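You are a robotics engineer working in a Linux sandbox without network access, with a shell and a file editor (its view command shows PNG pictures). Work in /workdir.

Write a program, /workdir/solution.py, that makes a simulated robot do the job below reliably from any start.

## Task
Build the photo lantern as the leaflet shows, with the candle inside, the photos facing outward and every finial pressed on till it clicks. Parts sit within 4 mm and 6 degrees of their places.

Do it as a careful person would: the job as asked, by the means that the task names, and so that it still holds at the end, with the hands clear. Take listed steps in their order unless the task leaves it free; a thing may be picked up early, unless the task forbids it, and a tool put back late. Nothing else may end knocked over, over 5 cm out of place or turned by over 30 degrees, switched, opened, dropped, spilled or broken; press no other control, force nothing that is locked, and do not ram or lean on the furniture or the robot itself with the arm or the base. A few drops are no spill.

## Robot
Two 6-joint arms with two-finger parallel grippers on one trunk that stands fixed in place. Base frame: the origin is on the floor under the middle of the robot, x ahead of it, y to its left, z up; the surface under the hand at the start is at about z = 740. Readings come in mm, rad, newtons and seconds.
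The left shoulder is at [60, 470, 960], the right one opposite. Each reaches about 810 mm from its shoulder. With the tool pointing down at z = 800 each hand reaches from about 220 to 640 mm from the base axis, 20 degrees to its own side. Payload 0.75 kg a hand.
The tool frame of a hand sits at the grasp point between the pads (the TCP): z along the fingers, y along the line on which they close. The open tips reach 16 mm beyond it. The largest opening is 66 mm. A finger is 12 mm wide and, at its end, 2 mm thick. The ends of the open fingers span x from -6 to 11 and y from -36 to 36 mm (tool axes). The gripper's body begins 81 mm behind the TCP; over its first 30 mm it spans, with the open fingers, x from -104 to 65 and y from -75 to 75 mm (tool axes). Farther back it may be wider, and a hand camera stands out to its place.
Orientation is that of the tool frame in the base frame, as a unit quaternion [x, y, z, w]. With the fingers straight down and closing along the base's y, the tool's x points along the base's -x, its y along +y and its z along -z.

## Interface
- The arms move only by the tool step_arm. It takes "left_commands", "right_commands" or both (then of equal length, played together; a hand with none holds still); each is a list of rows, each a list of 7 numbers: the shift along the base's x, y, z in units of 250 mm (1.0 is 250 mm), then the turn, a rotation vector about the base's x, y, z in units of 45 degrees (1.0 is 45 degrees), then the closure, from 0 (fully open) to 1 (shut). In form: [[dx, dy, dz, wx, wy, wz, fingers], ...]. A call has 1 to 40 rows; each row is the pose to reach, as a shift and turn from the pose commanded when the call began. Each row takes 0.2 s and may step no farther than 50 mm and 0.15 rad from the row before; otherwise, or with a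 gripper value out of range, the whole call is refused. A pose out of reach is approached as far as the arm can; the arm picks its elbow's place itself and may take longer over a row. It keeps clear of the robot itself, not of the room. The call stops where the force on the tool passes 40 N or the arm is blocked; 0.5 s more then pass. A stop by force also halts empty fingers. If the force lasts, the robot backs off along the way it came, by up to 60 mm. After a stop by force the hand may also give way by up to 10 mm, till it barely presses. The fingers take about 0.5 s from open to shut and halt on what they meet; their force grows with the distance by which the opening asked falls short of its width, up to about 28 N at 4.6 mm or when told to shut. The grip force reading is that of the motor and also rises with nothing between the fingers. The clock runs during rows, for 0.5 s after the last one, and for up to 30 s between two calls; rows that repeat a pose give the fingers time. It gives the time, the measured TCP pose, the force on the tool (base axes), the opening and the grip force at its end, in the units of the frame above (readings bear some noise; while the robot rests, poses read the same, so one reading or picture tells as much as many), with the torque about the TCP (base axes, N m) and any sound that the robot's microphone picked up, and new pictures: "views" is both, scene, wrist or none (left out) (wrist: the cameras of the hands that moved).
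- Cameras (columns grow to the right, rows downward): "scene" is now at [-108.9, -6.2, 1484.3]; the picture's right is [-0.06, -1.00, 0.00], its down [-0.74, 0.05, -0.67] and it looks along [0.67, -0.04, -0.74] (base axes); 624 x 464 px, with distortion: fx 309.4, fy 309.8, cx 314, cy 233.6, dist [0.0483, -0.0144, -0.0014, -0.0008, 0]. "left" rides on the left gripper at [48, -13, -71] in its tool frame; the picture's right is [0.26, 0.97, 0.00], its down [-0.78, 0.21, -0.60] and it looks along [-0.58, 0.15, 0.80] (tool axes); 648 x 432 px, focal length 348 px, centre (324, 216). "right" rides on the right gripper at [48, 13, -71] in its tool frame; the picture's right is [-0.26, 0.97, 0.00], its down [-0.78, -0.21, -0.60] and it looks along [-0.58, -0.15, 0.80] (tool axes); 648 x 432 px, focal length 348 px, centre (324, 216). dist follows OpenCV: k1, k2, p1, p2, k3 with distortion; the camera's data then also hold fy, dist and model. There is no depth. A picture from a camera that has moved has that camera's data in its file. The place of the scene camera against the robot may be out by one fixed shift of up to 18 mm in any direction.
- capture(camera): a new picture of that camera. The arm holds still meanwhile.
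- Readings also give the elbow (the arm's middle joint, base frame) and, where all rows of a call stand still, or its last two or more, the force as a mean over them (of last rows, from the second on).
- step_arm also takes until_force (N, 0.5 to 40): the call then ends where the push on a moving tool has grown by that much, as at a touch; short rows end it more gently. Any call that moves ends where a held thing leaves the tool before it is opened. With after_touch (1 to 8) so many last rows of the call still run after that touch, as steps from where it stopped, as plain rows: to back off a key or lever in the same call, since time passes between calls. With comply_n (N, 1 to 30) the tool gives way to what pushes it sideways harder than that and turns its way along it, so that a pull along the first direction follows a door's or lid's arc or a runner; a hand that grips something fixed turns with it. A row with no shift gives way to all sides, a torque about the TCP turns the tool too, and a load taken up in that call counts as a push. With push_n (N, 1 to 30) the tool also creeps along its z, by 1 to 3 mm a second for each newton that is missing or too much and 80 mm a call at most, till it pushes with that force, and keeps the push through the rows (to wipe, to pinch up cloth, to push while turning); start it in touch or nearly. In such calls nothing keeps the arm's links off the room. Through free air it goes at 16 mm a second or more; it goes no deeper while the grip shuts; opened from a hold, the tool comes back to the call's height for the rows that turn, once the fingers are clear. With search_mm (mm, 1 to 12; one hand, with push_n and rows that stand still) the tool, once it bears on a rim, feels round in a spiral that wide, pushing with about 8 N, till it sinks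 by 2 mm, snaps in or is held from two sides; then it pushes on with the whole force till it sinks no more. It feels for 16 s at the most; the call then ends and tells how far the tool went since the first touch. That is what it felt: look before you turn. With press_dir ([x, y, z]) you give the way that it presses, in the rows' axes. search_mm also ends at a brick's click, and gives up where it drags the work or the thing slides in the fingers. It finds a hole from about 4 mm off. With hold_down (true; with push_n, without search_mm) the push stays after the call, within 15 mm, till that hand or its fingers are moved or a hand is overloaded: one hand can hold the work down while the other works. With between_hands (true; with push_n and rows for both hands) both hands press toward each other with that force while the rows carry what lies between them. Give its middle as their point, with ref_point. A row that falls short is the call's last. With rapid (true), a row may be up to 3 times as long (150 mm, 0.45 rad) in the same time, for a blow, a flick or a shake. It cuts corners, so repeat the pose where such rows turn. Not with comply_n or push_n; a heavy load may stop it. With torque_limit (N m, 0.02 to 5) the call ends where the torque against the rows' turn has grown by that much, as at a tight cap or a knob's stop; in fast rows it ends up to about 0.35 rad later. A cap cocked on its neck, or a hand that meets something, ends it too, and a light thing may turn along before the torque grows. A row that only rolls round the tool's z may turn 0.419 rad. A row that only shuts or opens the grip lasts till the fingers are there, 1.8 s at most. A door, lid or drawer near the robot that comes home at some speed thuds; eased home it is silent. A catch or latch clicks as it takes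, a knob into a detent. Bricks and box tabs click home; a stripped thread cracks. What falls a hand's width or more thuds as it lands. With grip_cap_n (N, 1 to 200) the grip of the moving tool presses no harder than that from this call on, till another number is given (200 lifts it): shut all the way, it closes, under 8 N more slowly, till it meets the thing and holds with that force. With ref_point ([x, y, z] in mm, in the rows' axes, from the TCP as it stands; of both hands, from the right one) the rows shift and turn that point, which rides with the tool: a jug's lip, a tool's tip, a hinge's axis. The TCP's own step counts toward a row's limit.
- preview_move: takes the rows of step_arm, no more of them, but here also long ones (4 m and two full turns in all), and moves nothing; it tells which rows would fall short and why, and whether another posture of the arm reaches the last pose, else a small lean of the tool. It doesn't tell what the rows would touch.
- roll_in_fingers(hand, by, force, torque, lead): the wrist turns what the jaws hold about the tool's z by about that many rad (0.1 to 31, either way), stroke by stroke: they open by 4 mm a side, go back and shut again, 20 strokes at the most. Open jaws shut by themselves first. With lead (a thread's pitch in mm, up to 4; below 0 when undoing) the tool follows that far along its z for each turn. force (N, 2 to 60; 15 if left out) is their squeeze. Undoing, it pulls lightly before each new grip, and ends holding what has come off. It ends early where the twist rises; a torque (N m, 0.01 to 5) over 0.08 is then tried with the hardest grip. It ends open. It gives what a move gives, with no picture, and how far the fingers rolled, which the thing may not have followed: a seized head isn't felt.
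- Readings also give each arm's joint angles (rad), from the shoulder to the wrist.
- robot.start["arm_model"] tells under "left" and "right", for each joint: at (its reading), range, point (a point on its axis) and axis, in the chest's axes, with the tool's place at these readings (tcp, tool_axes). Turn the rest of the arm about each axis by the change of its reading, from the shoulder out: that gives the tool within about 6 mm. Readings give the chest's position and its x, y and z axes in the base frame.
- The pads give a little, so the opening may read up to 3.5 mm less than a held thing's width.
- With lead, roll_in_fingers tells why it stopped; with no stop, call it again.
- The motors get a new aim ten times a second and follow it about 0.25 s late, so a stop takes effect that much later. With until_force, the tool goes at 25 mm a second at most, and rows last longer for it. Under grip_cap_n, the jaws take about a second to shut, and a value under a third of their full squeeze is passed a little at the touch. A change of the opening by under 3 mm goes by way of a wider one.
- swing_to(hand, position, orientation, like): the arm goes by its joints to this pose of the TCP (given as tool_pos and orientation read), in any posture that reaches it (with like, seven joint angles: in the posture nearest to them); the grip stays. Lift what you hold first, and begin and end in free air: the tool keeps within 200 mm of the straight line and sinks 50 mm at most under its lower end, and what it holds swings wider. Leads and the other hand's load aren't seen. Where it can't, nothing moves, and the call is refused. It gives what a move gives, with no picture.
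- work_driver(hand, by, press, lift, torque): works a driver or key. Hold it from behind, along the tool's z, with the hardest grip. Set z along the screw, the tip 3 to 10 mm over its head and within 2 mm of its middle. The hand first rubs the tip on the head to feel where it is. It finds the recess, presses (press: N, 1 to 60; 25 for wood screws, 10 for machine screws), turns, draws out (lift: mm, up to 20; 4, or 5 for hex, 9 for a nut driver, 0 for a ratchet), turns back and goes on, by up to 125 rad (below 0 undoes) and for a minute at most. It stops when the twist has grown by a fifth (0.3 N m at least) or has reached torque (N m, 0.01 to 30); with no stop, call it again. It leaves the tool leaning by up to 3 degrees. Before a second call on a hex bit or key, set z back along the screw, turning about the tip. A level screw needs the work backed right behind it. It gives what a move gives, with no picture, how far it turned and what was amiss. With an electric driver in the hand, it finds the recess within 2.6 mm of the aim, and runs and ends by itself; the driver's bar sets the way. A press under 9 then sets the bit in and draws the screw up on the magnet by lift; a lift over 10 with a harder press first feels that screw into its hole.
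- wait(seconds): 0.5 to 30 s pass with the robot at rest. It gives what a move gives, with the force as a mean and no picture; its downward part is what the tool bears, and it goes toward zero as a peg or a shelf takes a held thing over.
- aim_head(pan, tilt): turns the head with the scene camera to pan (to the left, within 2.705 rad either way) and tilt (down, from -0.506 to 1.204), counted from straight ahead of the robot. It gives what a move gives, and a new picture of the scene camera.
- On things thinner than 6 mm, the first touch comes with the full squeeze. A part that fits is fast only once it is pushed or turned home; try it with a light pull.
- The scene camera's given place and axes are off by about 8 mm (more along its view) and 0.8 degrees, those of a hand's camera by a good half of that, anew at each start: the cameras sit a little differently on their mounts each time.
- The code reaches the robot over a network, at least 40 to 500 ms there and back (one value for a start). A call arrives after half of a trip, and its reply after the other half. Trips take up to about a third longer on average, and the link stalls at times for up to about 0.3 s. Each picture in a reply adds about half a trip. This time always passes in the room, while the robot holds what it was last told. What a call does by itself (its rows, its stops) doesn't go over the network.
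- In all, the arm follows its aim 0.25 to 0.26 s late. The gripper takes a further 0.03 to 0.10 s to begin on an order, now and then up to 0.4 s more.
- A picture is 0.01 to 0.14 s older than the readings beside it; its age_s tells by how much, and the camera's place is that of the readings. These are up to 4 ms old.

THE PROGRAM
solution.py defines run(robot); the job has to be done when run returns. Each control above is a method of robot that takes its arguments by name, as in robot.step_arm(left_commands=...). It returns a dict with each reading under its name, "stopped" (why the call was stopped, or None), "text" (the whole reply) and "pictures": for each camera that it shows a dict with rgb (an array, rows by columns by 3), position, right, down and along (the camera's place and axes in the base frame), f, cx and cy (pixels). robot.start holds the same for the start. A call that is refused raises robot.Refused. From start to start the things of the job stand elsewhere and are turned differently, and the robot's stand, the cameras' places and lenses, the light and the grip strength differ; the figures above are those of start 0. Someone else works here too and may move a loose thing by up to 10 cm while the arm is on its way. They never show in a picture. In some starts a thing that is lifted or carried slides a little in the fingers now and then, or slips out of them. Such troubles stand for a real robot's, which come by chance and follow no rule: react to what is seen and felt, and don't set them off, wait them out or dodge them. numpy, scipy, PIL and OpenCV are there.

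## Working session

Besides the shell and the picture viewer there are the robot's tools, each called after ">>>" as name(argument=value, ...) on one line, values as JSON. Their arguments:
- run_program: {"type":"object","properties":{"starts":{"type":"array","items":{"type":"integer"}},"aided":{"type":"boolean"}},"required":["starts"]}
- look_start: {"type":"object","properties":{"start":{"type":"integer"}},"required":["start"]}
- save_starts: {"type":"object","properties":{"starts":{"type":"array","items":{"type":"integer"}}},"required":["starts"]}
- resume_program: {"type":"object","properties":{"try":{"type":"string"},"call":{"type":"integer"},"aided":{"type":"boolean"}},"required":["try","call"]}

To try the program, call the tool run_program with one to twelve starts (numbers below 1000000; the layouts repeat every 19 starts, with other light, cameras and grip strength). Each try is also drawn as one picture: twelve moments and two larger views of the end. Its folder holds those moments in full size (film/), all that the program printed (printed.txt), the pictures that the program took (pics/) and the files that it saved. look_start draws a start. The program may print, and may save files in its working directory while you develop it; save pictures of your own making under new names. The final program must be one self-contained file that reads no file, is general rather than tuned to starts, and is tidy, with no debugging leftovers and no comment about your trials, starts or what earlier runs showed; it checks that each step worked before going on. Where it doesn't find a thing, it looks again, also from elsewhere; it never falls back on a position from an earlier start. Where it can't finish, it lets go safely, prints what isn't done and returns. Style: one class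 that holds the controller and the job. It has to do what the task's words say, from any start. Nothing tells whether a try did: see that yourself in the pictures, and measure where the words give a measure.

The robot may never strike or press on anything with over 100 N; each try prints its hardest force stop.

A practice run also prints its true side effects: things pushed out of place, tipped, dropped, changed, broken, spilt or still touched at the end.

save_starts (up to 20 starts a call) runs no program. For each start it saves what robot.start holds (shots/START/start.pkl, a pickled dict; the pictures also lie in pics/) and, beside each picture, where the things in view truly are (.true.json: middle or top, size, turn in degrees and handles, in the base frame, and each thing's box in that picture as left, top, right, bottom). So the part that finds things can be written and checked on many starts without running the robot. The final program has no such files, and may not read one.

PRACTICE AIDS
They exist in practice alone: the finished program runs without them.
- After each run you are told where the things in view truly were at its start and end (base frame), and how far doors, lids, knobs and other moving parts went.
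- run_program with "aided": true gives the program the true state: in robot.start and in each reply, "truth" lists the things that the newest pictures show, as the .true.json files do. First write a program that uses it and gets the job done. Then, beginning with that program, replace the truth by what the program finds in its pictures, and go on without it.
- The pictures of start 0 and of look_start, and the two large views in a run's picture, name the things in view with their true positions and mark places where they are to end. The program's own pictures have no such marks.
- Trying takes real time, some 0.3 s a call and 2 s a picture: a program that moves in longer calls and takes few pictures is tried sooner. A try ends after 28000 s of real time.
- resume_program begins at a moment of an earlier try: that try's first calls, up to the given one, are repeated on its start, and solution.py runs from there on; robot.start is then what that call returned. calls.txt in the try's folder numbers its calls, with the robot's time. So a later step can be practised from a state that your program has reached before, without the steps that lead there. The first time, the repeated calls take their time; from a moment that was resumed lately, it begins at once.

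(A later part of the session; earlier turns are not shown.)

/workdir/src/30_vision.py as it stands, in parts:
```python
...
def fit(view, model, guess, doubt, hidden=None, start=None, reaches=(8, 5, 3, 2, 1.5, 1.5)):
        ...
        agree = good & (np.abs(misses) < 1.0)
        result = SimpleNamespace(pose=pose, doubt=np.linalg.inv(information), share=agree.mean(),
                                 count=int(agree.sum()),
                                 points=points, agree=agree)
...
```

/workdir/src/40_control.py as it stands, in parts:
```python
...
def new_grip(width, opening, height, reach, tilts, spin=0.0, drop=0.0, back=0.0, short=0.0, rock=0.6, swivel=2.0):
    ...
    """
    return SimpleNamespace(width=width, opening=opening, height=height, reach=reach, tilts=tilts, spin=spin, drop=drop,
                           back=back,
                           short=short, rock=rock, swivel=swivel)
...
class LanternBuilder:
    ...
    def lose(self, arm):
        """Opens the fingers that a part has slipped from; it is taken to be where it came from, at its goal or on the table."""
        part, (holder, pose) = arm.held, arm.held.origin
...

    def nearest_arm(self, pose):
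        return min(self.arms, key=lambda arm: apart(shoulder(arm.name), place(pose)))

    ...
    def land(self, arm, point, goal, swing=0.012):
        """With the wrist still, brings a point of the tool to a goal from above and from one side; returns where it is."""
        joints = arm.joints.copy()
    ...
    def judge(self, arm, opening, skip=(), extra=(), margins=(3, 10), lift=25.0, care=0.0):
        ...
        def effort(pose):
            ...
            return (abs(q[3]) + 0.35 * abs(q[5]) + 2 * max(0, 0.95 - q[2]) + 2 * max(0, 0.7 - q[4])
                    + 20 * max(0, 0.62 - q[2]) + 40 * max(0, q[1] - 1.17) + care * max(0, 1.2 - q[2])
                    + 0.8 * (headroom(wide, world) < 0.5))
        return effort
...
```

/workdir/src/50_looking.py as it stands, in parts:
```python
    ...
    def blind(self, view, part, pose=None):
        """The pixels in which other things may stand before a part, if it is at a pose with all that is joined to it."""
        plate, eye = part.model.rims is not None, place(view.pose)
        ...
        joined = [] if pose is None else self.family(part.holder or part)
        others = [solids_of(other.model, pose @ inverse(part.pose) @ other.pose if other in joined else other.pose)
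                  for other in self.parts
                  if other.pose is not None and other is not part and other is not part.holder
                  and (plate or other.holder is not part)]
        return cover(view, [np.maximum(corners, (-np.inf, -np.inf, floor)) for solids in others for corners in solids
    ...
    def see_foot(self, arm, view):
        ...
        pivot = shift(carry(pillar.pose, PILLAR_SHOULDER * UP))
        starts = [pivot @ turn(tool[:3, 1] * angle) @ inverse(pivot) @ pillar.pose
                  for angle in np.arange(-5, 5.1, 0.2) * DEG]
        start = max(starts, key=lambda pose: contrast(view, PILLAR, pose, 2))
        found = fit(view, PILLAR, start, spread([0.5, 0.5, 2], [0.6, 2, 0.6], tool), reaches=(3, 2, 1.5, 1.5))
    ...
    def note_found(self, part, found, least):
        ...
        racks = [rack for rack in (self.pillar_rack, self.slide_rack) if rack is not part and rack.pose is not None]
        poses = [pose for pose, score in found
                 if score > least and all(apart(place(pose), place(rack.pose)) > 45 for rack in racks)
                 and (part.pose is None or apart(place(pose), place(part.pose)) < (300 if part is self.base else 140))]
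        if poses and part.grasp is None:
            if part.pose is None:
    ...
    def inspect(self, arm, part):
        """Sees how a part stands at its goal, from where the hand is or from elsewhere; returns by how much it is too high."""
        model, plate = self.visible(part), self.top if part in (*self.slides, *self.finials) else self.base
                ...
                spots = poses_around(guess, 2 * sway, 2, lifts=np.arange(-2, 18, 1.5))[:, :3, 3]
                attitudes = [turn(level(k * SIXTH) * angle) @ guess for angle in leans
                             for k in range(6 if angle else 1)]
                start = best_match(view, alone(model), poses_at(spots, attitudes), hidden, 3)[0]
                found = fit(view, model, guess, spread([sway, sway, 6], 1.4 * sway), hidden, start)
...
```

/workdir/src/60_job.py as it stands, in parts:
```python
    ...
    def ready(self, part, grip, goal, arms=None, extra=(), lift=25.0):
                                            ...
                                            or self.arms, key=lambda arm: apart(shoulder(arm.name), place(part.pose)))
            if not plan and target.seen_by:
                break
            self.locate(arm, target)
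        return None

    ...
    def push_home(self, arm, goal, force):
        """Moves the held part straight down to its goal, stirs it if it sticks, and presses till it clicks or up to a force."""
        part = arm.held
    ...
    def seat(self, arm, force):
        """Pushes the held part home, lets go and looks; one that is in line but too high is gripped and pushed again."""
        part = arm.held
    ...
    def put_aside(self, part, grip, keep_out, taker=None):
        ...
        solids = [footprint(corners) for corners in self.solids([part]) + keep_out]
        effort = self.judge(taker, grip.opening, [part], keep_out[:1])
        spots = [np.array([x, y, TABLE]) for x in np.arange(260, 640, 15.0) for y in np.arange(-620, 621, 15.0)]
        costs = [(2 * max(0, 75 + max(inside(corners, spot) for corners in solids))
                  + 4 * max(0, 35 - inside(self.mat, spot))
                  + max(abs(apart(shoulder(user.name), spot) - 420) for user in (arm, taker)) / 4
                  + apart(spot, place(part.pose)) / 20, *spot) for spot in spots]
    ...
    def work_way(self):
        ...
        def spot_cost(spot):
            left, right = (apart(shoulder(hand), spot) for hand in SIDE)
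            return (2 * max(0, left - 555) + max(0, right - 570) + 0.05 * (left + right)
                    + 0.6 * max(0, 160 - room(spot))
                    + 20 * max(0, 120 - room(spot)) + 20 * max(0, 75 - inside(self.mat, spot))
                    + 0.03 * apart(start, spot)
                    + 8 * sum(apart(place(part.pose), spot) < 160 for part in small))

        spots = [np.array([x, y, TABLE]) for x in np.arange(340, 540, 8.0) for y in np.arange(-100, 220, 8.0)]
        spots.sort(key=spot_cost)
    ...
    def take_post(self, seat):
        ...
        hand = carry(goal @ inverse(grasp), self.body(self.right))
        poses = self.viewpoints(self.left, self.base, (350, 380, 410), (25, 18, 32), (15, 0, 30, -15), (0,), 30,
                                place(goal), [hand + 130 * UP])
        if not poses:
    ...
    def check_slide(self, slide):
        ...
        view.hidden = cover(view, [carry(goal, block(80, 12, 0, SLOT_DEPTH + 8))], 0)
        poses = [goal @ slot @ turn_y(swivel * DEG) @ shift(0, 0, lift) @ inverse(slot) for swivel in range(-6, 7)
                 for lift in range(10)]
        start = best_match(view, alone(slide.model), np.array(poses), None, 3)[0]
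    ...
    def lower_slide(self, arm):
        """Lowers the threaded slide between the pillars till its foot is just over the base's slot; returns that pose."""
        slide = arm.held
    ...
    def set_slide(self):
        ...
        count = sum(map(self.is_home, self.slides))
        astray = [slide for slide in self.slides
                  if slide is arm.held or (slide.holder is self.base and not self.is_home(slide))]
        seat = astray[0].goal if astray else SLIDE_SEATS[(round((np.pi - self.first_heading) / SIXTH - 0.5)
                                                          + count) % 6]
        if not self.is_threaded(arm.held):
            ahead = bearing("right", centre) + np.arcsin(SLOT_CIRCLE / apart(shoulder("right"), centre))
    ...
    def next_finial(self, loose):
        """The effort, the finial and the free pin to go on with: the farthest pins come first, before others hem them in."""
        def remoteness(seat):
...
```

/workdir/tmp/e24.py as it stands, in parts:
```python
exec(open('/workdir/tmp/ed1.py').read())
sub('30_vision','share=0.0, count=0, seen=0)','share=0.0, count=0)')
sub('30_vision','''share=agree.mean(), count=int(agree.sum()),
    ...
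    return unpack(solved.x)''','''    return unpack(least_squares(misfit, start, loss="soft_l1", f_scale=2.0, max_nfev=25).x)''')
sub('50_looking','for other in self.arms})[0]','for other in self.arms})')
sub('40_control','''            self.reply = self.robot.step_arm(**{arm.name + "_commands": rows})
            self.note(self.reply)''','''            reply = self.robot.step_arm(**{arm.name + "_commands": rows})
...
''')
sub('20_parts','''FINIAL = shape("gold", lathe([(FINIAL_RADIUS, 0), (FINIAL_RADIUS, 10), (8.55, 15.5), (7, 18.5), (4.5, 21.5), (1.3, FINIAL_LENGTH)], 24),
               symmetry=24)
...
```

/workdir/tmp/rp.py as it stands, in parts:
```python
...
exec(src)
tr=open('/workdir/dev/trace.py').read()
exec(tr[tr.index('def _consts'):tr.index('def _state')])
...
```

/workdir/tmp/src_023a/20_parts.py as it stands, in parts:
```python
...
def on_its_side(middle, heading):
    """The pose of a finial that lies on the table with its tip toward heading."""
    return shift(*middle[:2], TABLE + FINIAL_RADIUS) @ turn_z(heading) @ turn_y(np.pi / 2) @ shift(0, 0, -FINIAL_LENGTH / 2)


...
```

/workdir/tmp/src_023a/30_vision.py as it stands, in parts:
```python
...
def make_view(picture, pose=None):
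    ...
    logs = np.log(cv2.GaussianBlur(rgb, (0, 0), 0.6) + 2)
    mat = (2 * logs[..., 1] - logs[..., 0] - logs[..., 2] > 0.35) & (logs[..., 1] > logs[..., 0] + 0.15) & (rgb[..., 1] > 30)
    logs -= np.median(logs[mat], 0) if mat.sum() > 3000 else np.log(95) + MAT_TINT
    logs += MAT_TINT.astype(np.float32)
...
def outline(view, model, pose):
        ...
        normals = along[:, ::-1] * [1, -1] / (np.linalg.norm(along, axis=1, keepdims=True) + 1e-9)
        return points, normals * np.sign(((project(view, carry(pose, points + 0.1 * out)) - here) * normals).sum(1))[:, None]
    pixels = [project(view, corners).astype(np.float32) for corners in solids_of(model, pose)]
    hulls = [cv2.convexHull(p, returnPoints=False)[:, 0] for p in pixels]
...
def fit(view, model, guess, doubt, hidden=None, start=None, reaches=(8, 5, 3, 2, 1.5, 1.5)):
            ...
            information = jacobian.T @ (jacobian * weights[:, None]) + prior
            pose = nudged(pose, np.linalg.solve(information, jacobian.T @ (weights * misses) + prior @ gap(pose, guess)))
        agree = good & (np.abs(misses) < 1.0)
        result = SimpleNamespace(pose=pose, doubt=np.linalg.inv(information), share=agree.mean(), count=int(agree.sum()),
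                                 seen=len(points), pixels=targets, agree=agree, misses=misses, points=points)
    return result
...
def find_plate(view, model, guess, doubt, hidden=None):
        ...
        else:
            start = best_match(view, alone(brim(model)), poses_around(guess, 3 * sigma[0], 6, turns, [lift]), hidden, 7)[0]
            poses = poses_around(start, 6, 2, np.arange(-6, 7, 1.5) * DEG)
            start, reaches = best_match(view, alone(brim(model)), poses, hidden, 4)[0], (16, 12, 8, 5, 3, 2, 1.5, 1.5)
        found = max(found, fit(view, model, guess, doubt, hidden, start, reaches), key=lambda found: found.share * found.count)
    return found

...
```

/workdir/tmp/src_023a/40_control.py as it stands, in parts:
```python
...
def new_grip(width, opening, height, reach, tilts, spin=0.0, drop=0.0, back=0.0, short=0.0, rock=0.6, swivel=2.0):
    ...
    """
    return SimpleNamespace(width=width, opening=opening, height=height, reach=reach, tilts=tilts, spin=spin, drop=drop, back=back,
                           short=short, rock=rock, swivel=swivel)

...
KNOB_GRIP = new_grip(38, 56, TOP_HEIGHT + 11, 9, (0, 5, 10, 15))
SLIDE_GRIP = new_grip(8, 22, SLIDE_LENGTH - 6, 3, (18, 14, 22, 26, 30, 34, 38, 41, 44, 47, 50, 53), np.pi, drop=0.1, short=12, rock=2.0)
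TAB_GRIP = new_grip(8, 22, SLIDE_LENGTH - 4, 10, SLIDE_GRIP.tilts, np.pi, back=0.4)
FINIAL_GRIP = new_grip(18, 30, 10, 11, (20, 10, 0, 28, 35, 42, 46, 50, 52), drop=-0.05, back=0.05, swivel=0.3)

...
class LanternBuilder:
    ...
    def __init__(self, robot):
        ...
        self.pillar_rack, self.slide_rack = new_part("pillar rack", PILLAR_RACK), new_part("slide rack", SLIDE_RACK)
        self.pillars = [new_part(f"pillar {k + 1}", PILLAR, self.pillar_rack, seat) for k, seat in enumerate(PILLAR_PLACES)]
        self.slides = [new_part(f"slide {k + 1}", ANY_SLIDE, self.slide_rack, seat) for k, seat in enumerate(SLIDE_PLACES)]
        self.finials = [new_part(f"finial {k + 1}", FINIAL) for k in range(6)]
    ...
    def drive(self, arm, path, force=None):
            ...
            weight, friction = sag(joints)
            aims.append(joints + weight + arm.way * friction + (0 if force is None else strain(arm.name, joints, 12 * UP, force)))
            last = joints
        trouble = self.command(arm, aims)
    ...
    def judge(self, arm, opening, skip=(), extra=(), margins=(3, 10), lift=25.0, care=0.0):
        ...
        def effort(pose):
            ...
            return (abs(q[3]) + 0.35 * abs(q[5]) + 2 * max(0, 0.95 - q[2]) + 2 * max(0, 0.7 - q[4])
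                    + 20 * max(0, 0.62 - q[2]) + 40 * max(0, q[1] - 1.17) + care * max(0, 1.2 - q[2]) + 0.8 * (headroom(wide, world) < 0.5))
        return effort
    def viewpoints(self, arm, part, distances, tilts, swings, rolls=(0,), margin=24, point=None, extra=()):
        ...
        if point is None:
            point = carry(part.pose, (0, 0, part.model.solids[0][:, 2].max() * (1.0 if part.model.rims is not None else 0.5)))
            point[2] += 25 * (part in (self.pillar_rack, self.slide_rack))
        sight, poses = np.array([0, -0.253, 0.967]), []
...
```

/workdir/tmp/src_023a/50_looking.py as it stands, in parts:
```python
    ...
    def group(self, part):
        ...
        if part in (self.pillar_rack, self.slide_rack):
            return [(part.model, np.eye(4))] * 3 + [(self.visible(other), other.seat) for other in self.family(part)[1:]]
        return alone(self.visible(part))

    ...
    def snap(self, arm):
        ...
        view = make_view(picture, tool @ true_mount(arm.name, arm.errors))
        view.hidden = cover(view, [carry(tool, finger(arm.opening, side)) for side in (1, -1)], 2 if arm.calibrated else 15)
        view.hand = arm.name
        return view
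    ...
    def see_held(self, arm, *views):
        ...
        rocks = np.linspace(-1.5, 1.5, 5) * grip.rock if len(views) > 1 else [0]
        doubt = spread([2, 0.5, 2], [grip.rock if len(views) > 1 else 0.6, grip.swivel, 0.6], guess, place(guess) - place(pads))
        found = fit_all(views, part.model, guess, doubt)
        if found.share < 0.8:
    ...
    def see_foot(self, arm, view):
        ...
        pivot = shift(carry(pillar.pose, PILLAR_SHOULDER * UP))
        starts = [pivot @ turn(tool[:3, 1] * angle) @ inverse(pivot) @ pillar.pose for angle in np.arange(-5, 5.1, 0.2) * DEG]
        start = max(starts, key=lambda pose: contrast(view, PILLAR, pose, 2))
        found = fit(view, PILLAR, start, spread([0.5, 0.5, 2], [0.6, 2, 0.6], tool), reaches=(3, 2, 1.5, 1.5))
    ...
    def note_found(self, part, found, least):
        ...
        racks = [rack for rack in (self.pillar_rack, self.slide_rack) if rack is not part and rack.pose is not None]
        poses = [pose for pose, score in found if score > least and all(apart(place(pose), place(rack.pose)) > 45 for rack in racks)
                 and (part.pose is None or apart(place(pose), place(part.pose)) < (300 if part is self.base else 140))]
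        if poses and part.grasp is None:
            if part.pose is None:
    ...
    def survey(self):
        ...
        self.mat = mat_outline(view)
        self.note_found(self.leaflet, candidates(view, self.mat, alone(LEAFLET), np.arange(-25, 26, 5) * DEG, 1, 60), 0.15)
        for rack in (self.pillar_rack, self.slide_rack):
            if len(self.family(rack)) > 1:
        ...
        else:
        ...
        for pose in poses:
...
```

```bash
cd /workdir && cp tmp/src_023b/*.py src/ && cat > tmp/e25.py <<'EOF'
exec(open('/workdir/tmp/ed1.py').read())
P,V,C,K,J='20_parts','30_vision','40_control','50_looking','60_job'
sub(P,'''    return shift(*middle[:2], TABLE + FINIAL_RADIUS) @ turn_z(heading) @ turn_y(np.pi / 2) @ shift(0, 0, -FINIAL_LENGTH / 2)
''','''    lying = turn_z(heading) @ turn_y(np.pi / 2) @ shift(0, 0, -FINIAL_LENGTH / 2)
    return shift(*middle[:2], TABLE + FINIAL_RADIUS) @ lying
''')
sub(V,'''    mat = (2 * logs[..., 1] - logs[..., 0] - logs[..., 2] > 0.35) & (logs[..., 1] > logs[..., 0] + 0.15) & (rgb[..., 1] > 30)
''','''    red, green, blue = logs.transpose(2, 0, 1)
    mat = (2 * green - red - blue > 0.35) & (green > red + 0.15) & (rgb[..., 1] > 30)
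''')
sub(V,'''        return points, normals * np.sign(((project(view, carry(pose, points + 0.1 * out)) - here) * normals).sum(1))[:, None]
''','''        outward = project(view, carry(pose, points + 0.1 * out)) - here
        return points, normals * np.sign((outward * normals).sum(1))[:, None]
''')
sub(V,'''            pose = nudged(pose, np.linalg.solve(information, jacobian.T @ (weights * misses) + prior @ gap(pose, guess)))
''','''            step = np.linalg.solve(information, jacobian.T @ (weights * misses) + prior @ gap(pose, guess))
            pose = nudged(pose, step)
''')
sub(V,'''share=agree.mean(), count=int(agree.sum()),
                                 points=points, agree=agree)''','''share=agree.mean(),
                                 count=int(agree.sum()), points=points, agree=agree)''')
sub(V,'''            start = best_match(view, alone(brim(model)), poses_around(guess, 3 * sigma[0], 6, turns, [lift]), hidden, 7)[0]
''','''            poses = poses_around(guess, 3 * sigma[0], 6, turns, [lift])
            start = best_match(view, alone(brim(model)), poses, hidden, 7)[0]
''')
sub(V,'''        found = max(found, fit(view, model, guess, doubt, hidden, start, reaches), key=lambda found: found.share * found.count)
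''','''        other = fit(view, model, guess, doubt, hidden, start, reaches)
        found = max(found, other, key=lambda found: found.share * found.count)
''')
sub(C,'''tilts=tilts, spin=spin, drop=drop, back=back,
                           short=short''','''tilts=tilts, spin=spin, drop=drop,
                           back=back, short=short''')
sub(C,'''SLIDE_GRIP = new_grip(8, 22, SLIDE_LENGTH - 6, 3, (18, 14, 22, 26, 30, 34, 38, 41, 44, 47, 50, 53), np.pi, drop=0.1, short=12, rock=2.0)
TAB_GRIP = new_grip(8, 22, SLIDE_LENGTH - 4, 10, SLIDE_GRIP.tilts, np.pi, back=0.4)
''','''SLIDE_TILTS = (18, 14, 22, 26, 30, 34, 38, 41, 44, 47, 50, 53)
SLIDE_GRIP = new_grip(8, 22, SLIDE_LENGTH - 6, 3, SLIDE_TILTS, np.pi, drop=0.1, short=12, rock=2.0)
TAB_GRIP = new_grip(8, 22, SLIDE_LENGTH - 4, 10, SLIDE_TILTS, np.pi, back=0.4)
''')
sub(C,'''self.pillar_rack, seat) for k, seat in enumerate(PILLAR_PLACES)]''','''self.pillar_rack, PILLAR_PLACES[k]) for k in range(6)]''')
sub(C,'''self.slide_rack, seat) for k, seat in enumerate(SLIDE_PLACES)]''','''self.slide_rack, SLIDE_PLACES[k]) for k in range(6)]''')
sub(C,'Opens the fingers that a part has slipped from; it is taken to be where it came from, at its goal or on the table.',
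      'Opens the fingers that a part has slipped from; it is then at its goal, where it came from or on the table.')
sub(C,'''            aims.append(joints + weight + arm.way * friction + (0 if force is None else strain(arm.name, joints, 12 * UP, force)))
''','''            push = 0 if force is None else strain(arm.name, joints, 12 * UP, force)
            aims.append(joints + weight + arm.way * friction + push)
''')
sub(C,'With the wrist still, brings a point of the tool to a goal from above and from one side; returns where it is.',
      'With the wrist still, brings a point of the tool to a goal from above and one side; returns where it is.')
sub(C,'''care * max(0, 1.2 - q[2]) + 0.8 * (headroom''','''care * max(0, 1.2 - q[2])
                    + 0.8 * (headroom''')
sub(C,'''            point = carry(part.pose, (0, 0, part.model.solids[0][:, 2].max() * (1.0 if part.model.rims is not None else 0.5)))
''','''            height = part.model.solids[0][:, 2].max() * (1.0 if part.model.rims is not None else 0.5)
            point = carry(part.pose, height * UP)
''')
sub(K,'''            return [(part.model, np.eye(4))] * 3 + [(self.visible(other), other.seat) for other in self.family(part)[1:]]
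''','''            return alone(part.model) * 3 + [(self.visible(other), other.seat) for other in self.family(part)[1:]]
''')
sub(K,'The pixels in which other things may stand before a part, if it is at a pose with all that is joined to it.',
      'The pixels in which other things may hide a part, if it is at a pose with all that is joined to it.')
sub(K,'''        others = [solids_of(other.model, pose @ inverse(part.pose) @ other.pose if other in joined else other.pose)
                  for other in self.parts
                  if other.pose is not None and other is not part and other is not part.holder and (plate or other.holder is not part)]
''','''        others = [solids_of(other.model, pose @ inverse(part.pose) @ other.pose if other in joined else other.pose)
                  for other in self.parts if other.pose is not None and other is not part and other is not part.holder
                  and (plate or other.holder is not part)]
''')
sub(K,'''        view.hidden = cover(view, [carry(tool, finger(arm.opening, side)) for side in (1, -1)], 2 if arm.calibrated else 15)
''','''        fingers = [carry(tool, finger(arm.opening, side)) for side in (1, -1)]
        view.hidden = cover(view, fingers, 2 if arm.calibrated else 15)
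''')
sub(K,'''        doubt = spread([2, 0.5, 2], [grip.rock if len(views) > 1 else 0.6, grip.swivel, 0.6], guess, place(guess) - place(pads))
''','''        leans = [grip.rock if len(views) > 1 else 0.6, grip.swivel, 0.6]
        doubt = spread([2, 0.5, 2], leans, guess, place(guess) - place(pads))
''')
sub(K,'''        starts = [pivot @ turn(tool[:3, 1] * angle) @ inverse(pivot) @ pillar.pose for angle in np.arange(-5, 5.1, 0.2) * DEG]
''','''        starts = [pivot @ turn(tool[:3, 1] * angle) @ inverse(pivot) @ pillar.pose
                  for angle in np.arange(-5, 5.1, 0.2) * DEG]
''')
sub(K,'''        poses = [pose for pose, score in found if score > least and all(apart(place(pose), place(rack.pose)) > 45 for rack in racks)
                 and (part.pose is None or apart(place(pose), place(part.pose)) < (300 if part is self.base else 140))]
''','''        poses = [pose for pose, score in found
                 if score > least and all(apart(place(pose), place(rack.pose)) > 45 for rack in racks)
                 and (part.pose is None or apart(place(pose), place(part.pose)) < (300 if part is self.base else 140))]
''')
sub(K,'''        self.note_found(self.leaflet, candidates(view, self.mat, alone(LEAFLET), np.arange(-25, 26, 5) * DEG, 1, 60), 0.15)
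''','''        turns = np.arange(-25, 26, 5) * DEG
        self.note_found(self.leaflet, candidates(view, self.mat, alone(LEAFLET), turns, 1, 60), 0.15)
        turns = np.arange(-135, -44, 6) * DEG
''')
sub(K,'self.group(rack), np.arange(-135, -44, 6) * DEG, 3, 150)','self.group(rack), turns, 3, 150)')
sub(K,'''            plates = [entry for entry in candidates(view, self.mat, alone(brim(BASE)), turns, 2, 150) if entry[1] > 0.25]
            plates.sort(key=lambda entry: -(is_thick(view, entry[0]) if self.top.pose is None or self.top.grasp is not None
                                            else apart(place(entry[0]), place(self.top.pose))))
''','''            plates = candidates(view, self.mat, alone(brim(BASE)), turns, 2, 150)
            plates = [(pose, score) for pose, score in plates if score > 0.25]
            if self.top.pose is None or self.top.grasp is not None:
                plates.sort(key=lambda entry: -is_thick(view, entry[0]))
            else:
                plates.sort(key=lambda entry: -apart(place(entry[0]), place(self.top.pose)))
''')
sub(K,'''            same = [part for part in self.finials if part.pose is not None and apart(place(part.pose), place(pose)) < 22]
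''','''            same = [part for part in self.finials
                    if part.pose is not None and apart(place(part.pose), place(pose)) < 22]
''')
sub(K,'''        poses = self.viewpoints(arm, part, near + np.array([0, 40, 80, 130]), (5, -8, 15, 25, 35), (0, 25, -25, 50, -50))
''','''        distances = near + np.array([0, 40, 80, 130])
        poses = self.viewpoints(arm, part, distances, (5, -8, 15, 25, 35), (0, 25, -25, 50, -50))
''')
sub(K,'Sees how a part stands at its goal, from where the hand is or from elsewhere; returns by how much it is too high.',
      'Sees how a part stands at its goal, from here or from elsewhere; returns by how much it is too high.')
sub(K,'''                attitudes = [turn(level(k * SIXTH) * angle) @ guess for angle in leans for k in range(6 if angle else 1)]
''','''                attitudes = [turn(level(k * SIXTH) * angle) @ guess
                             for angle in leans for k in range(6 if angle else 1)]
''')
sub(K,'''                    self.note_seat(part, found.pose, np.hypot(*miss[:2]) < 3 and miss[2] < 2.8 and np.hypot(*miss[3:5]) < 4 * DEG)
''','''                    home = np.hypot(*miss[:2]) < 3 and miss[2] < 2.8 and np.hypot(*miss[3:5]) < 4 * DEG
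                    self.note_seat(part, found.pose, home)
''')
sub(K,'''        options, taken = [joints_for(arm, pose) for pose in poses], [s.joints for s in self.sightings if s.hand == arm.name]
''','''        options = [joints_for(arm, pose) for pose in poses]
        taken = [s.joints for s in self.sightings if s.hand == arm.name]
''')
sub(K,'''        self.settle(plate, levelled(tool_of(arm) @ true_mount(arm.name, arm.errors) @ self.sightings[-1].plate, TABLE), arm.name)
''','''        camera = tool_of(arm) @ true_mount(arm.name, arm.errors)
        self.settle(plate, levelled(camera @ self.sightings[-1].plate, TABLE), arm.name)
''')
sub(J,'''        self.glide(plan.arm, shift(lift * (UP if is_fallen(part.pose) else part.pose[:3, 2])) @ tool_of(plan.arm), 10, GENTLY)
''','''        way = UP if is_fallen(part.pose) else part.pose[:3, 2]
        self.glide(plan.arm, shift(lift * way) @ tool_of(plan.arm), 10, GENTLY)
''')
sub(J,'''            arm = plan.arm if plan else min(arms or self.arms, key=lambda arm: apart(shoulder(arm.name), place(part.pose)))
            if not plan and target.seen_by:
                break
            self.locate(arm, target)
''','''            if not plan and target.seen_by:
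                break
            self.locate(plan.arm if plan else self.nearest_arm(part.pose, arms), target)
''')
sub(C,'''    def nearest_arm(self, pose):
        return min(self.arms, key''','''    def nearest_arm(self, pose, arms=None):
        return min(arms or self.arms, key''')
sub(J,'Moves the held part straight down to its goal, stirs it if it sticks, and presses till it clicks or up to a force.',
      'Moves the held part down to its goal, stirs it if it sticks, and presses up to a force or till it clicks.')
sub(J,'Pushes the held part home, lets go and looks; one that is in line but too high is gripped and pushed again.',
      'Pushes the held part home, lets go and looks; one in line but too high is gripped and pushed again.')
sub(J,'''        costs = [(2 * max(0, 75 + max(inside(corners, spot) for corners in solids)) + 4 * max(0, 35 - inside(self.mat, spot))
''','''        costs = [(2 * max(0, 75 + max(inside(corners, spot) for corners in solids))
                  + 4 * max(0, 35 - inside(self.mat, spot))
''')
sub(J,'''            handy = any(self.easiest(effort, part, shift(spot), grasp_of(grip, tilt))[0] < np.inf for tilt in grip.tilts)
''','''            handy = any(self.easiest(effort, part, shift(spot), grasp)[0] < np.inf for grasp in grasps)
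''')
sub(J,'''        effort = self.judge(taker, grip.opening, [part], keep_out[:1])
''','''        effort = self.judge(taker, grip.opening, [part], keep_out[:1])
        grasps = [grasp_of(grip, tilt) for tilt in grip.tilts]
''')
sub(J,'''            return (2 * max(0, left - 555) + max(0, right - 570) + 0.05 * (left + right) + 0.6 * max(0, 160 - room(spot))
                    + 20 * max(0, 120 - room(spot)) + 20 * max(0, 75 - inside(self.mat, spot)) + 0.03 * apart(start, spot)
''','''            return (2 * max(0, left - 555) + max(0, right - 570) + 0.05 * (left + right)
                    + 0.6 * max(0, 160 - room(spot)) + 20 * max(0, 120 - room(spot))
                    + 20 * max(0, 75 - inside(self.mat, spot)) + 0.03 * apart(start, spot)
''')
sub(J,'''        ways = [(spot_cost(spot) + 10 * abs(bend) + 20 * max(0, min(122, room(start)) - min(map(room, way_to(spot, bend)[1:-1]))),
                 way_to(spot, bend)) for spot in spots[:250] for bend in (0, 0.15, -0.15, 0.3, -0.3)]
        return min(ways, key=lambda entry: entry[0])[1]
''','''        return way_to(*min(product(spots[:250], (0, 0.15, -0.15, 0.3, -0.3)), key=lambda way: way_cost(*way)))
''')
sub(J,'''        spots = [np.array([x, y, TABLE]) for x in np.arange(340''','''        def way_cost(spot, bend):
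            narrowest = min(map(room, way_to(spot, bend)[1:-1]))
            return spot_cost(spot) + 10 * abs(bend) + 20 * max(0, min(122, room(start)) - narrowest)

        spots = [np.array([x, y, TABLE]) for x in np.arange(340''')
sub(J,'''        return sorted((seat for seat in seats if not any(part.goal is seat and self.is_home(part) for part in self.parts)),
                      key=lambda seat: -apart(shoulder(arm.name), place(self.base.pose @ seat)))
''','''        free = [seat for seat in seats if not any(part.goal is seat and self.is_home(part) for part in self.parts)]
        return sorted(free, key=lambda seat: -apart(shoulder(arm.name), place(self.base.pose @ seat)))
''')
sub(J,'''(15, 0, 30, -15), (0,), 30, place(goal), [hand + 130 * UP])''','''(15, 0, 30, -15),
                                margin=30, point=place(goal), extra=[hand + 130 * UP])''')
sub(J,'''@ inverse(slot) for swivel in range(-6, 7) for lift in range(10)]''','''@ inverse(slot)
                 for swivel in range(-6, 7) for lift in range(10)]''')
sub(J,"Lowers the threaded slide between the pillars till its foot is just over the base's slot; returns that pose.",
      "Lowers the threaded slide till its foot is just over the base's slot; returns that slot's pose.")
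sub(J,'''        doubt = spread([1.5, 0.5, 1.5], [slide.grip.rock / 2, 1.5, 0.5], slide.pose, (slide.pose[2, 3] - self.top.pose[2, 3]) * UP)
''','''        lever = (slide.pose[2, 3] - self.top.pose[2, 3]) * UP
        doubt = spread([1.5, 0.5, 1.5], [slide.grip.rock / 2, 1.5, 0.5], slide.pose, lever)
''')
sub(J,'''            miss = carry(inverse(mouth), self.land(arm, place(slide.grasp), place(mouth) + max(self.shortfall(arm), 1) * UP, 0))
''','''            goal = place(mouth) + max(self.shortfall(arm), 1) * UP
            miss = carry(inverse(mouth), self.land(arm, place(slide.grasp), goal, 0))
''')
sub(J,'''        astray = [slide for slide in self.slides if slide is arm.held or (slide.holder is self.base and not self.is_home(slide))]
        seat = astray[0].goal if astray else SLIDE_SEATS[(round((np.pi - self.first_heading) / SIXTH - 0.5) + count) % 6]
''','''        astray = [slide for slide in self.slides
                  if slide is arm.held or (slide.holder is self.base and not self.is_home(slide))]
        front = round((np.pi - self.first_heading) / SIXTH - 0.5)
        seat = astray[0].goal if astray else SLIDE_SEATS[(front + count) % 6]
''')
sub(J,'The effort, the finial and the free pin to go on with: the farthest pins come first, before others hem them in.',
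      'The effort, the finial and the free pin to go on with: far pins come first, before others hem them in.')
sub(J,'''            plans = [self.plan(self.arms, finial, FINIAL_GRIP, self.expected(self.base) @ seat, lift=35) for finial in loose]
''','''            goal = self.expected(self.base) @ seat
            plans = [self.plan(self.arms, finial, FINIAL_GRIP, goal, lift=35) for finial in loose]
''')
EOF
python3 tmp/e25.py && awk 'length>120 {print FILENAME": "FNR": "$0}' src/*.py; sed -n 1,32p dev/trace.py | cut -c1-260; sed -n 60,80p dev/trace.py | cut -c1-220; sed -n 100,120p dev/trace.py | cut -c1-220; cat tmp/mall.sh
```

```text
src/40_control.py: 135:         """Opens the fingers that a part has slipped from; it is then at its goal, where it came from or on the table."""


# ---- development hooks
import sys, io, pickle, time, traceback, os
np.set_printoptions(linewidth=200, suppress=True, precision=1)
_D = SimpleNamespace(n=0, pics=0, calls=0, view=None, im=None, b=None, t0=time.time(), f=open('trace.txt', 'w'), rec=[], marks={}, note='')
def _log(*a, show=False):
    print('[%d/%d]' % (_D.calls, _D.pics), *a, file=_D.f, flush=True)
    if show: print('[%d/%d]' % (_D.calls, _D.pics), *a)
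def _g(x): return x * np.r_[1, 1, 1, [1 / DEG] * 3]
def _flush():
    if _D.im is not None:
        im = _D.im if _D.im.shape[0] != 432 else _D.im[::-1, ::-1].copy()
        cv2.putText(im, '%d %s' % (_D.n, _D.note), (4, 16), 0, .5, (0, 255, 255), 1); cv2.imwrite('v%03d.jpg' % _D.n, im, [1, 88]); _D.im = None
_mv = make_view
def make_view(p, pose=None):
    _flush(); v = _mv(p, pose); _D.n = _D.pics; _D.view = v; _D.im = np.clip(v.rgb[..., ::-1], 0, 255).astype(np.uint8).copy(); _D.note = ''; return v
_fit = fit
def fit(view, model, guess, doubt, *a, **k):
    r = _fit(view, model, guess, doubt, *a, **k); _D.last = r
    if view is _D.view and _D.im is not None and hasattr(r, 'pixels'):
        for u, ok in zip(r.pixels, r.agree): cv2.circle(_D.im, (int(round(u[0])), int(round(u[1]))), 0 if ok else 1, (0, 255, 0) if ok else (0, 0, 255), -1)
        _D.note += ' %s %.2f' % (model.colour, r.share)
    _log('   fit', model.colour, 'share %.2f n %d' % (r.share, r.count), _g(gap(guess, r.pose)), 'at', place(r.pose))
    return r
_cal = calibrate
def calibrate(s, e):
    r = _cal(s, e); _log('   cal max res %.1f' % np.abs(r[1]).max()); return r
def _consts():
    c = {n: v for n, v in globals().items() if n.isupper() and not n.startswith('_') and isinstance(v, (SimpleNamespace, np.ndarray))}
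    for n, v in list(globals().items()):
        if n.isupper() and isinstance(v, (list, dict)): c.update({(n, k): x for k, x in (v.items() if isinstance(v, dict) else enumerate(v)) if isinstance(x, (SimpleNamespace, np.ndarray))})
        d = lambda x: getattr(x, 'name', None) or (place(x) if getattr(x, 'shape', 0) == (4, 4) else x if isinstance(x, (int, float)) or getattr(x, 'shape', 0) == (3,) else '.')
        if not after: _log(name, *map(d, a), show=show)
        r = f(self, *a, **k)
        if after: _log(name, *map(d, a), '->', *after(self, r, *a), show=show)
        return r
    g.__name__ = name; setattr(LanternBuilder, name, g)
_miss = lambda s, r, arm, goal, *a: (_g(gap(tool_of(arm), goal)), 'F', np.array(s.reply[arm.name + '_contact_force']))
for _n in ('glide', 'travel', 'align'): _wrap(_n, after=_miss)
_wrap('land', after=lambda s, r, arm, p, goal, *a: (carry(inverse(_D.mouth), r) * (-1, -1, 1), 'miss', turn_z(-yaw(tool_of(arm)))[:3, :3] @ (r - goal) * (-1, -1, 1),))
_ff = LanternBuilder.feel_for
def _feel(self, arm, point, mouth, *a):
    _D.mouth = mouth; return _ff(self, arm, point, mouth, *a)
LanternBuilder.feel_for = _feel
_wrap('descend', after=lambda s, r, arm, *a: (carry(inverse(_D.mouth), r) * (-1, -1, 1), 'q3 %.2f' % arm.joints[2]))
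_dr = LanternBuilder.drive
def _drive(self, arm, path, force=None):
    _dr(self, arm, path, force)
    if force is not None and force[2] < -2: _log('press', -force[2], _g(gap(tool_of(arm), tool_of(arm, path[-1]))), 'F', np.array(self.reply[arm.name + '_contact_force']))
LanternBuilder.drive = _drive
_wrap('note_seat', after=lambda s, r, part, pose, home: (_g(gap(np.eye(4), inverse(s.base.pose @ part.goal) @ pose)),))
_wrap('lower_slide', after=lambda s, r, arm: (_g(gap(np.eye(4), inverse(s.base.pose @ arm.held.goal) @ arm.held.pose)), 'short %.1f' % s.shortfall(arm)))
_wrap('push_home', after=lambda s, r, arm, goal, *a: (arm.held.clicked, arm.held.pose[2, 3] - goal[2, 3], s.snapped))
_wrap('inspect', after=lambda s, r, arm, part: (s.is_home(part), _g(gap(s.base.pose @ part.goal, _D.last.pose)), _D.last.pose[2, 3] - (s.base.pose @ part.goal)[2, 3]))
_wrap('plan', after=lambda s, r, *a: (r and (r.arm.name, round(r.cost, 2), 'tilt %.0f' % ((np.pi - lean(r.tool)) / DEG), joints_for(r.arm, r.tool), r.end is not None and joints_for(r.arm, r.end)),))
_wrap('survey', after=lambda s, r: ([(p.name, p.model.colour, None if p.pose is None else place(p.pose)[:2].round().tolist()) for p in s.parts if p not in s.pillars],))
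for _n in [n for n in vars(LanternBuilder) if n.startswith(('set_', 'put_', 'slide_', 'bring_', 'turn_', 'learn', 'locate', 'pick', 'let_go', 'check', 'thread', 'take_', 'search', 'make_sure', 'drop_', 'guide_', 'fasten_
def run(robot):
    if '_RESUME' not in globals(): b = _D.b = LanternBuilder(_R(robot))
    else:
        b = _D.b = LanternBuilder.__new__(LanternBuilder); b.robot = _R(robot)
        import base64, zlib; vars(b).update(_U(io.BytesIO(zlib.decompress(base64.b64decode(_RESUME)))).load()); _D.calls = _CALL
    try: b.build()
    except Exception:
        _log(traceback.format_exc()); _log(traceback.format_exc(limit=-1), show=True)
    _flush(); pickle.dump(dict(rec=_D.rec, marks=_D.marks, end=_state(), start={a: b for a, b in robot.start.items() if a != 'pictures'}), open('rec.pkl', 'wb'))
    _log('end real %.0f s, clock %s' % (time.time() - _D.t0, b.reply['clock']), show=True)
cd /workdir; (python3 tmp/mock.py 0 1 2 3 4 5 6 7 8 9 > tmp/m1.txt 2>&1 &  python3 tmp/mock.py 10 11 12 13 14 15 16 17 18 > tmp/m2.txt 2>&1; wait) ; cat tmp/m1.txt tmp/m2.txt | grep -v "is built" | uniq -c | cut -c1-200
```

```bash
cd /workdir && python3 - <<'EOF'
exec(open('/workdir/tmp/ed1.py').read())
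sub('40_control','Opens the fingers that a part has slipped from; it is then at its goal, where it came from or on the table.','Opens the fingers that a part has slipped from; it is then at its goal, in its old place or on the table.')
p='/workdir/dev/trace.py'; s=open(p).read()
s=s.replace("hasattr(r, 'pixels')","hasattr(r, 'points')").replace("zip(r.pixels, r.agree)","zip(project(view, carry(r.pose, r.points)), r.agree)")
s=s.replace('''_cal = calibrate
def calibrate(s, e):
    r = _cal(s, e); _log('   cal max res %.1f' % np.abs(r[1]).max()); return r
''','''_nt = LanternBuilder.note
def _note(self, reply):
    self.reply = {k: v for k, v in reply.items() if k != 'pictures'}; _nt(self, reply)
LanternBuilder.note = _note
''')
open(p,'w').write(s)
EOF
awk 'length>120 {print FILENAME": "FNR": "$0}' src/*.py; grep -n "calibrate\|\.reply" tmp/mock.py dev/resume.py tmp/rp.py | cut -c1-200; ./mk.sh trace && time bash tmp/mall.sh
```

```text
2160 solution.py
      1 0 ok calls 505 sim 1280 s cpu 20 [363.4  12.9 740. ] [549, 570]
      1 1 ok calls 519 sim 1281 s cpu 22 [355.5  20.8 740. ] [538, 573]
      1 SEARCH finial 6
      1 2 ok calls 526 sim 1309 s cpu 21 [339.6  28.6 740. ] [523, 572]
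      1 SEARCH finial 6
      1 3 ok calls 505 sim 1236 s cpu 20 [363.8  12.3 740. ] [549, 570]
      1 SEARCH finial 6
      1 4 ok calls 484 sim 1196 s cpu 20 [339.4  21.  740. ] [529, 565]
      1 5 ok calls 497 sim 1204 s cpu 18 [410.7  85.6 740. ] [520, 657]
      1 SEARCH finial 5
      1 SEARCH finial 6
      1 6 ok calls 511 sim 1257 s cpu 19 [363.3  13.1 740. ] [548, 570]
      1 SEARCH finial 6
      1 7 ok calls 525 sim 1306 s cpu 21 [356.   4. 740.] [552, 559]
      1 8 ok calls 514 sim 1268 s cpu 22 [363.3  13.1 740. ] [548, 570]
      1 9 ok calls 521 sim 1295 s cpu 23 [371.2  13.1 740. ] [553, 575]
      1 10 ok calls 504 sim 1251 s cpu 21 [363.4   4.9 740. ] [555, 564]
      1 SEARCH finial 5
      1 SEARCH finial 6
      1 11 ok calls 531 sim 1317 s cpu 21 [363.3  13.1 740. ] [548, 570]
      1 12 ok calls 510 sim 1259 s cpu 21 [355.3  13.2 740. ] [544, 566]
      1 LIMIT [-0.4  1.   0.4 -0.1  1.6  0.5] ['set_pillar', 'sink_in', 'bring', 'travel', '_drive', 'drive', 'command', 'f', 'step_arm']
      1 SEARCH finial 6
      1 13 ok calls 507 sim 1245 s cpu 19 [364.  44. 740.] [523, 597]
      1 SEARCH finial 4
      1 SEARCH finial 5
      1 SEARCH finial 6
      1 14 ok calls 512 sim 1205 s cpu 18 [339.1 117.1 740. ] [450, 650]
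      1 15 ok calls 508 sim 1249 s cpu 19 [364.  12. 740.] [550, 570]
      1 SEARCH finial 6
      1 16 ok calls 531 sim 1299 s cpu 21 [363.1  77.1 740. ] [496, 625]
      1 SEARCH finial 6
      1 17 ok calls 528 sim 1302 s cpu 20 [339.2  29.2 740. ] [522, 572]
      1 SEARCH finial 6
      1 18 ok calls 491 sim 1187 s cpu 20 [339.4  60.8 740. ] [495, 600]
real	3m27.585s
user	6m1.522s
sys	0m11.094s
```

```bash
cd /workdir && ./mk.sh && cp -r src tmp/src_023 && cp solution.py tmp/solution_023.py && grep -n "open(\|truth\|trace\|_D\b" solution.py
```

```text
2045 solution.py
```

>>> run_program(starts=[112,113,114,115,116,117,118,119,120,121,122,123], aided=false)

```text
start 112: the simulator could not run this start; take another

start 113: the simulator could not run this start; take another

start 114: the simulator could not run this start; take another

start 115: the simulator could not run this start; take another

start 116: the simulator could not run this start; take another

start 117: the simulator could not run this start; take another

start 118: the simulator could not run this start; take another

start 119: the simulator could not run this start; take another

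start 120: the simulator could not run this start; take another

start 121: the simulator could not run this start; take another

start 122: the simulator could not run this start; take another

start 123: the simulator could not run this start; take another
```

```bash
cd /workdir; ls -dt runs/* | head -5; ls -la runs/023* 2>/dev/null | head -20; df -h /workdir /tmp | cat; du -sh runs; free -m; python3 -c "
import importlib.util as u; s=u.spec_from_file_location('s','solution.py'); m=u.module_from_spec(s); s.loader.exec_module(m); print(m.run)"
```

```text
runs/023_start118
runs/023_start113
runs/023_start116
runs/023_start119
runs/023_start123
runs/023_start112:
total 148
drwxr-xr-x   4 agent agent   4096 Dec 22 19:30 .
drwxr-xr-x 143 agent agent   4096 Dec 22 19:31 ..
drwxr-xr-x   2 agent agent  20480 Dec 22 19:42 .link
drwxr-xr-x   2 agent agent  12288 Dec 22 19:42 pics
-rw-r--r--   1 agent agent      0 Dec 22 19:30 printed.txt
-rw-r--r--   1 agent agent 109735 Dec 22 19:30 solution.py

runs/023_start113:
total 144
drwxr-xr-x   4 agent agent   4096 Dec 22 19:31 .
drwxr-xr-x 143 agent agent   4096 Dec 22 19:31 ..
drwxr-xr-x   2 agent agent  20480 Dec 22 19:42 .link
drwxr-xr-x   2 agent agent   4096 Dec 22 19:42 pics
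-rw-r--r--   1 agent agent     42 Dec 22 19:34 printed.txt
-rw-r--r--   1 agent agent 109735 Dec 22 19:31 solution.py

runs/023_start114:
total 140
Filesystem      Size  Used Avail Use% Mounted on
/dev/vda        252G  7.7G   74G  10% /
/dev/vda        252G  7.7G   74G  10% /
6.2G	runs
               total        used        free      shared  buff/cache   available
Mem:            3984         384        3381          13         493        3599
Swap:              0           0           0
<function run at 0x7fb56de8f1a0>
```

>>> run_program(starts=[124], aided=false)

```text
start 124: the program ran to its end; ended at 1886 s after 842 calls; force stops 0; side effects: none; picture: runs/024_start124/film.png
truly, at the start (base frame, mm): lantern base middle [377.0, -22.0, 752.0], turned -168.0 degrees; lantern pillar middle [592.0, 315.0, 813.0], turned -100.0 degrees; lantern pillar middle [585.0, 272.0, 813.0], turned -100.0 degrees; lantern pillar middle [578.0, 228.0, 813.0], turned -100.0 degrees; lantern pillar middle [571.0, 185.0, 813.0], turned -100.0 degrees; lantern pillar middle [563.0, 141.0, 813.0], turned -100.0 degrees; lantern pillar middle [556.0, 98.0, 813.0], turned -100.0 degrees; battery candle middle [401.0, -218.0, 774.0], turned -114.0 degrees; lantern top middle [388.0, 232.0, 753.0], turned -113.0 degrees; blue photo slide middle [456.0, -408.0, 809.0], turned -89.0 degrees; orange photo slide middle [459.0, -318.0, 809.0], turned -89.0 degrees; green photo slide middle [532.0, -497.0, 809.0], turned -89.0 degrees; blue photo slide middle [534.0, -317.0, 809.0], turned -89.0 degrees; orange photo slide middle [457.0, -498.0, 809.0], turned -89.0 degrees; green photo slide middle [535.0, -407.0, 809.0], turned -89.0 degrees; gold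 finial middle [354.0, -376.0, 752.0], turned 144.0 degrees
truly, at the end (base frame, mm): lantern base middle [360.0, 1.0, 752.0], turned -168.0 degrees; lantern pillar middle [415.0, -59.0, 813.0], turned -127.0 degrees; lantern pillar middle [335.0, -77.0, 813.0], turned -118.0 degrees; lantern pillar middle [281.0, -16.0, 813.0], turned -88.0 degrees; lantern pillar middle [385.0, 80.0, 812.0], turned -71.0 degrees; lantern pillar middle [305.0, 62.0, 813.0], turned -124.0 degrees; lantern top middle [361.0, 2.0, 877.0], turned -108.0 degrees; blue photo slide middle [293.0, 24.0, 821.0], turned -108.0 degrees; orange photo slide middle [308.0, -46.0, 821.0], turned -48.0 degrees; green photo slide middle [345.0, 72.0, 821.0], turned -168.0 degrees; blue photo slide middle [429.0, -20.0, 821.0], turned 72.0 degrees; orange photo slide middle [413.0, 50.0, 821.0], turned 132.0 degrees; green photo slide middle [376.0, -68.0, 821.0], turned 12.0 degrees; gold finial middle [305.0, 63.0, 883.0], turned -22.0 degrees; gold finial middle [440.0, 20.0, 882.0], turned 61.0 degrees; gold finial middle [336.0, -77.0, 883.0], turned 10.0 degrees
The lantern is built.
```

```bash
cd /workdir; for d in runs/023_*; do echo "$d pics=$(ls $d/pics/*.png | wc -l) last=$(stat -c %y $d/pics | cut -c12-19) :: $(cat $d/printed.txt | tr '\n' '|')"; done; ls runs/024_start124; dmesg 2>/dev/null | tail -3
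```

```text
runs/023_start112 pics=94 last=19:42:31 :: 
runs/023_start113 pics=90 last=19:42:04 :: Trouble: the pillar 1 is not where it was|
runs/023_start114 pics=83 last=19:42:21 :: 
runs/023_start115 pics=87 last=19:42:22 :: 
runs/023_start116 pics=87 last=19:42:18 :: 
runs/023_start117 pics=89 last=19:42:27 :: 
runs/023_start118 pics=90 last=19:42:21 :: 
runs/023_start119 pics=87 last=19:42:18 :: 
runs/023_start120 pics=94 last=19:42:32 :: 
runs/023_start121 pics=89 last=19:42:19 :: 
runs/023_start122 pics=89 last=19:42:29 :: 
runs/023_start123 pics=87 last=19:42:08 :: 
calls.txt
film
film.png
pics
printed.txt
solution.py
```

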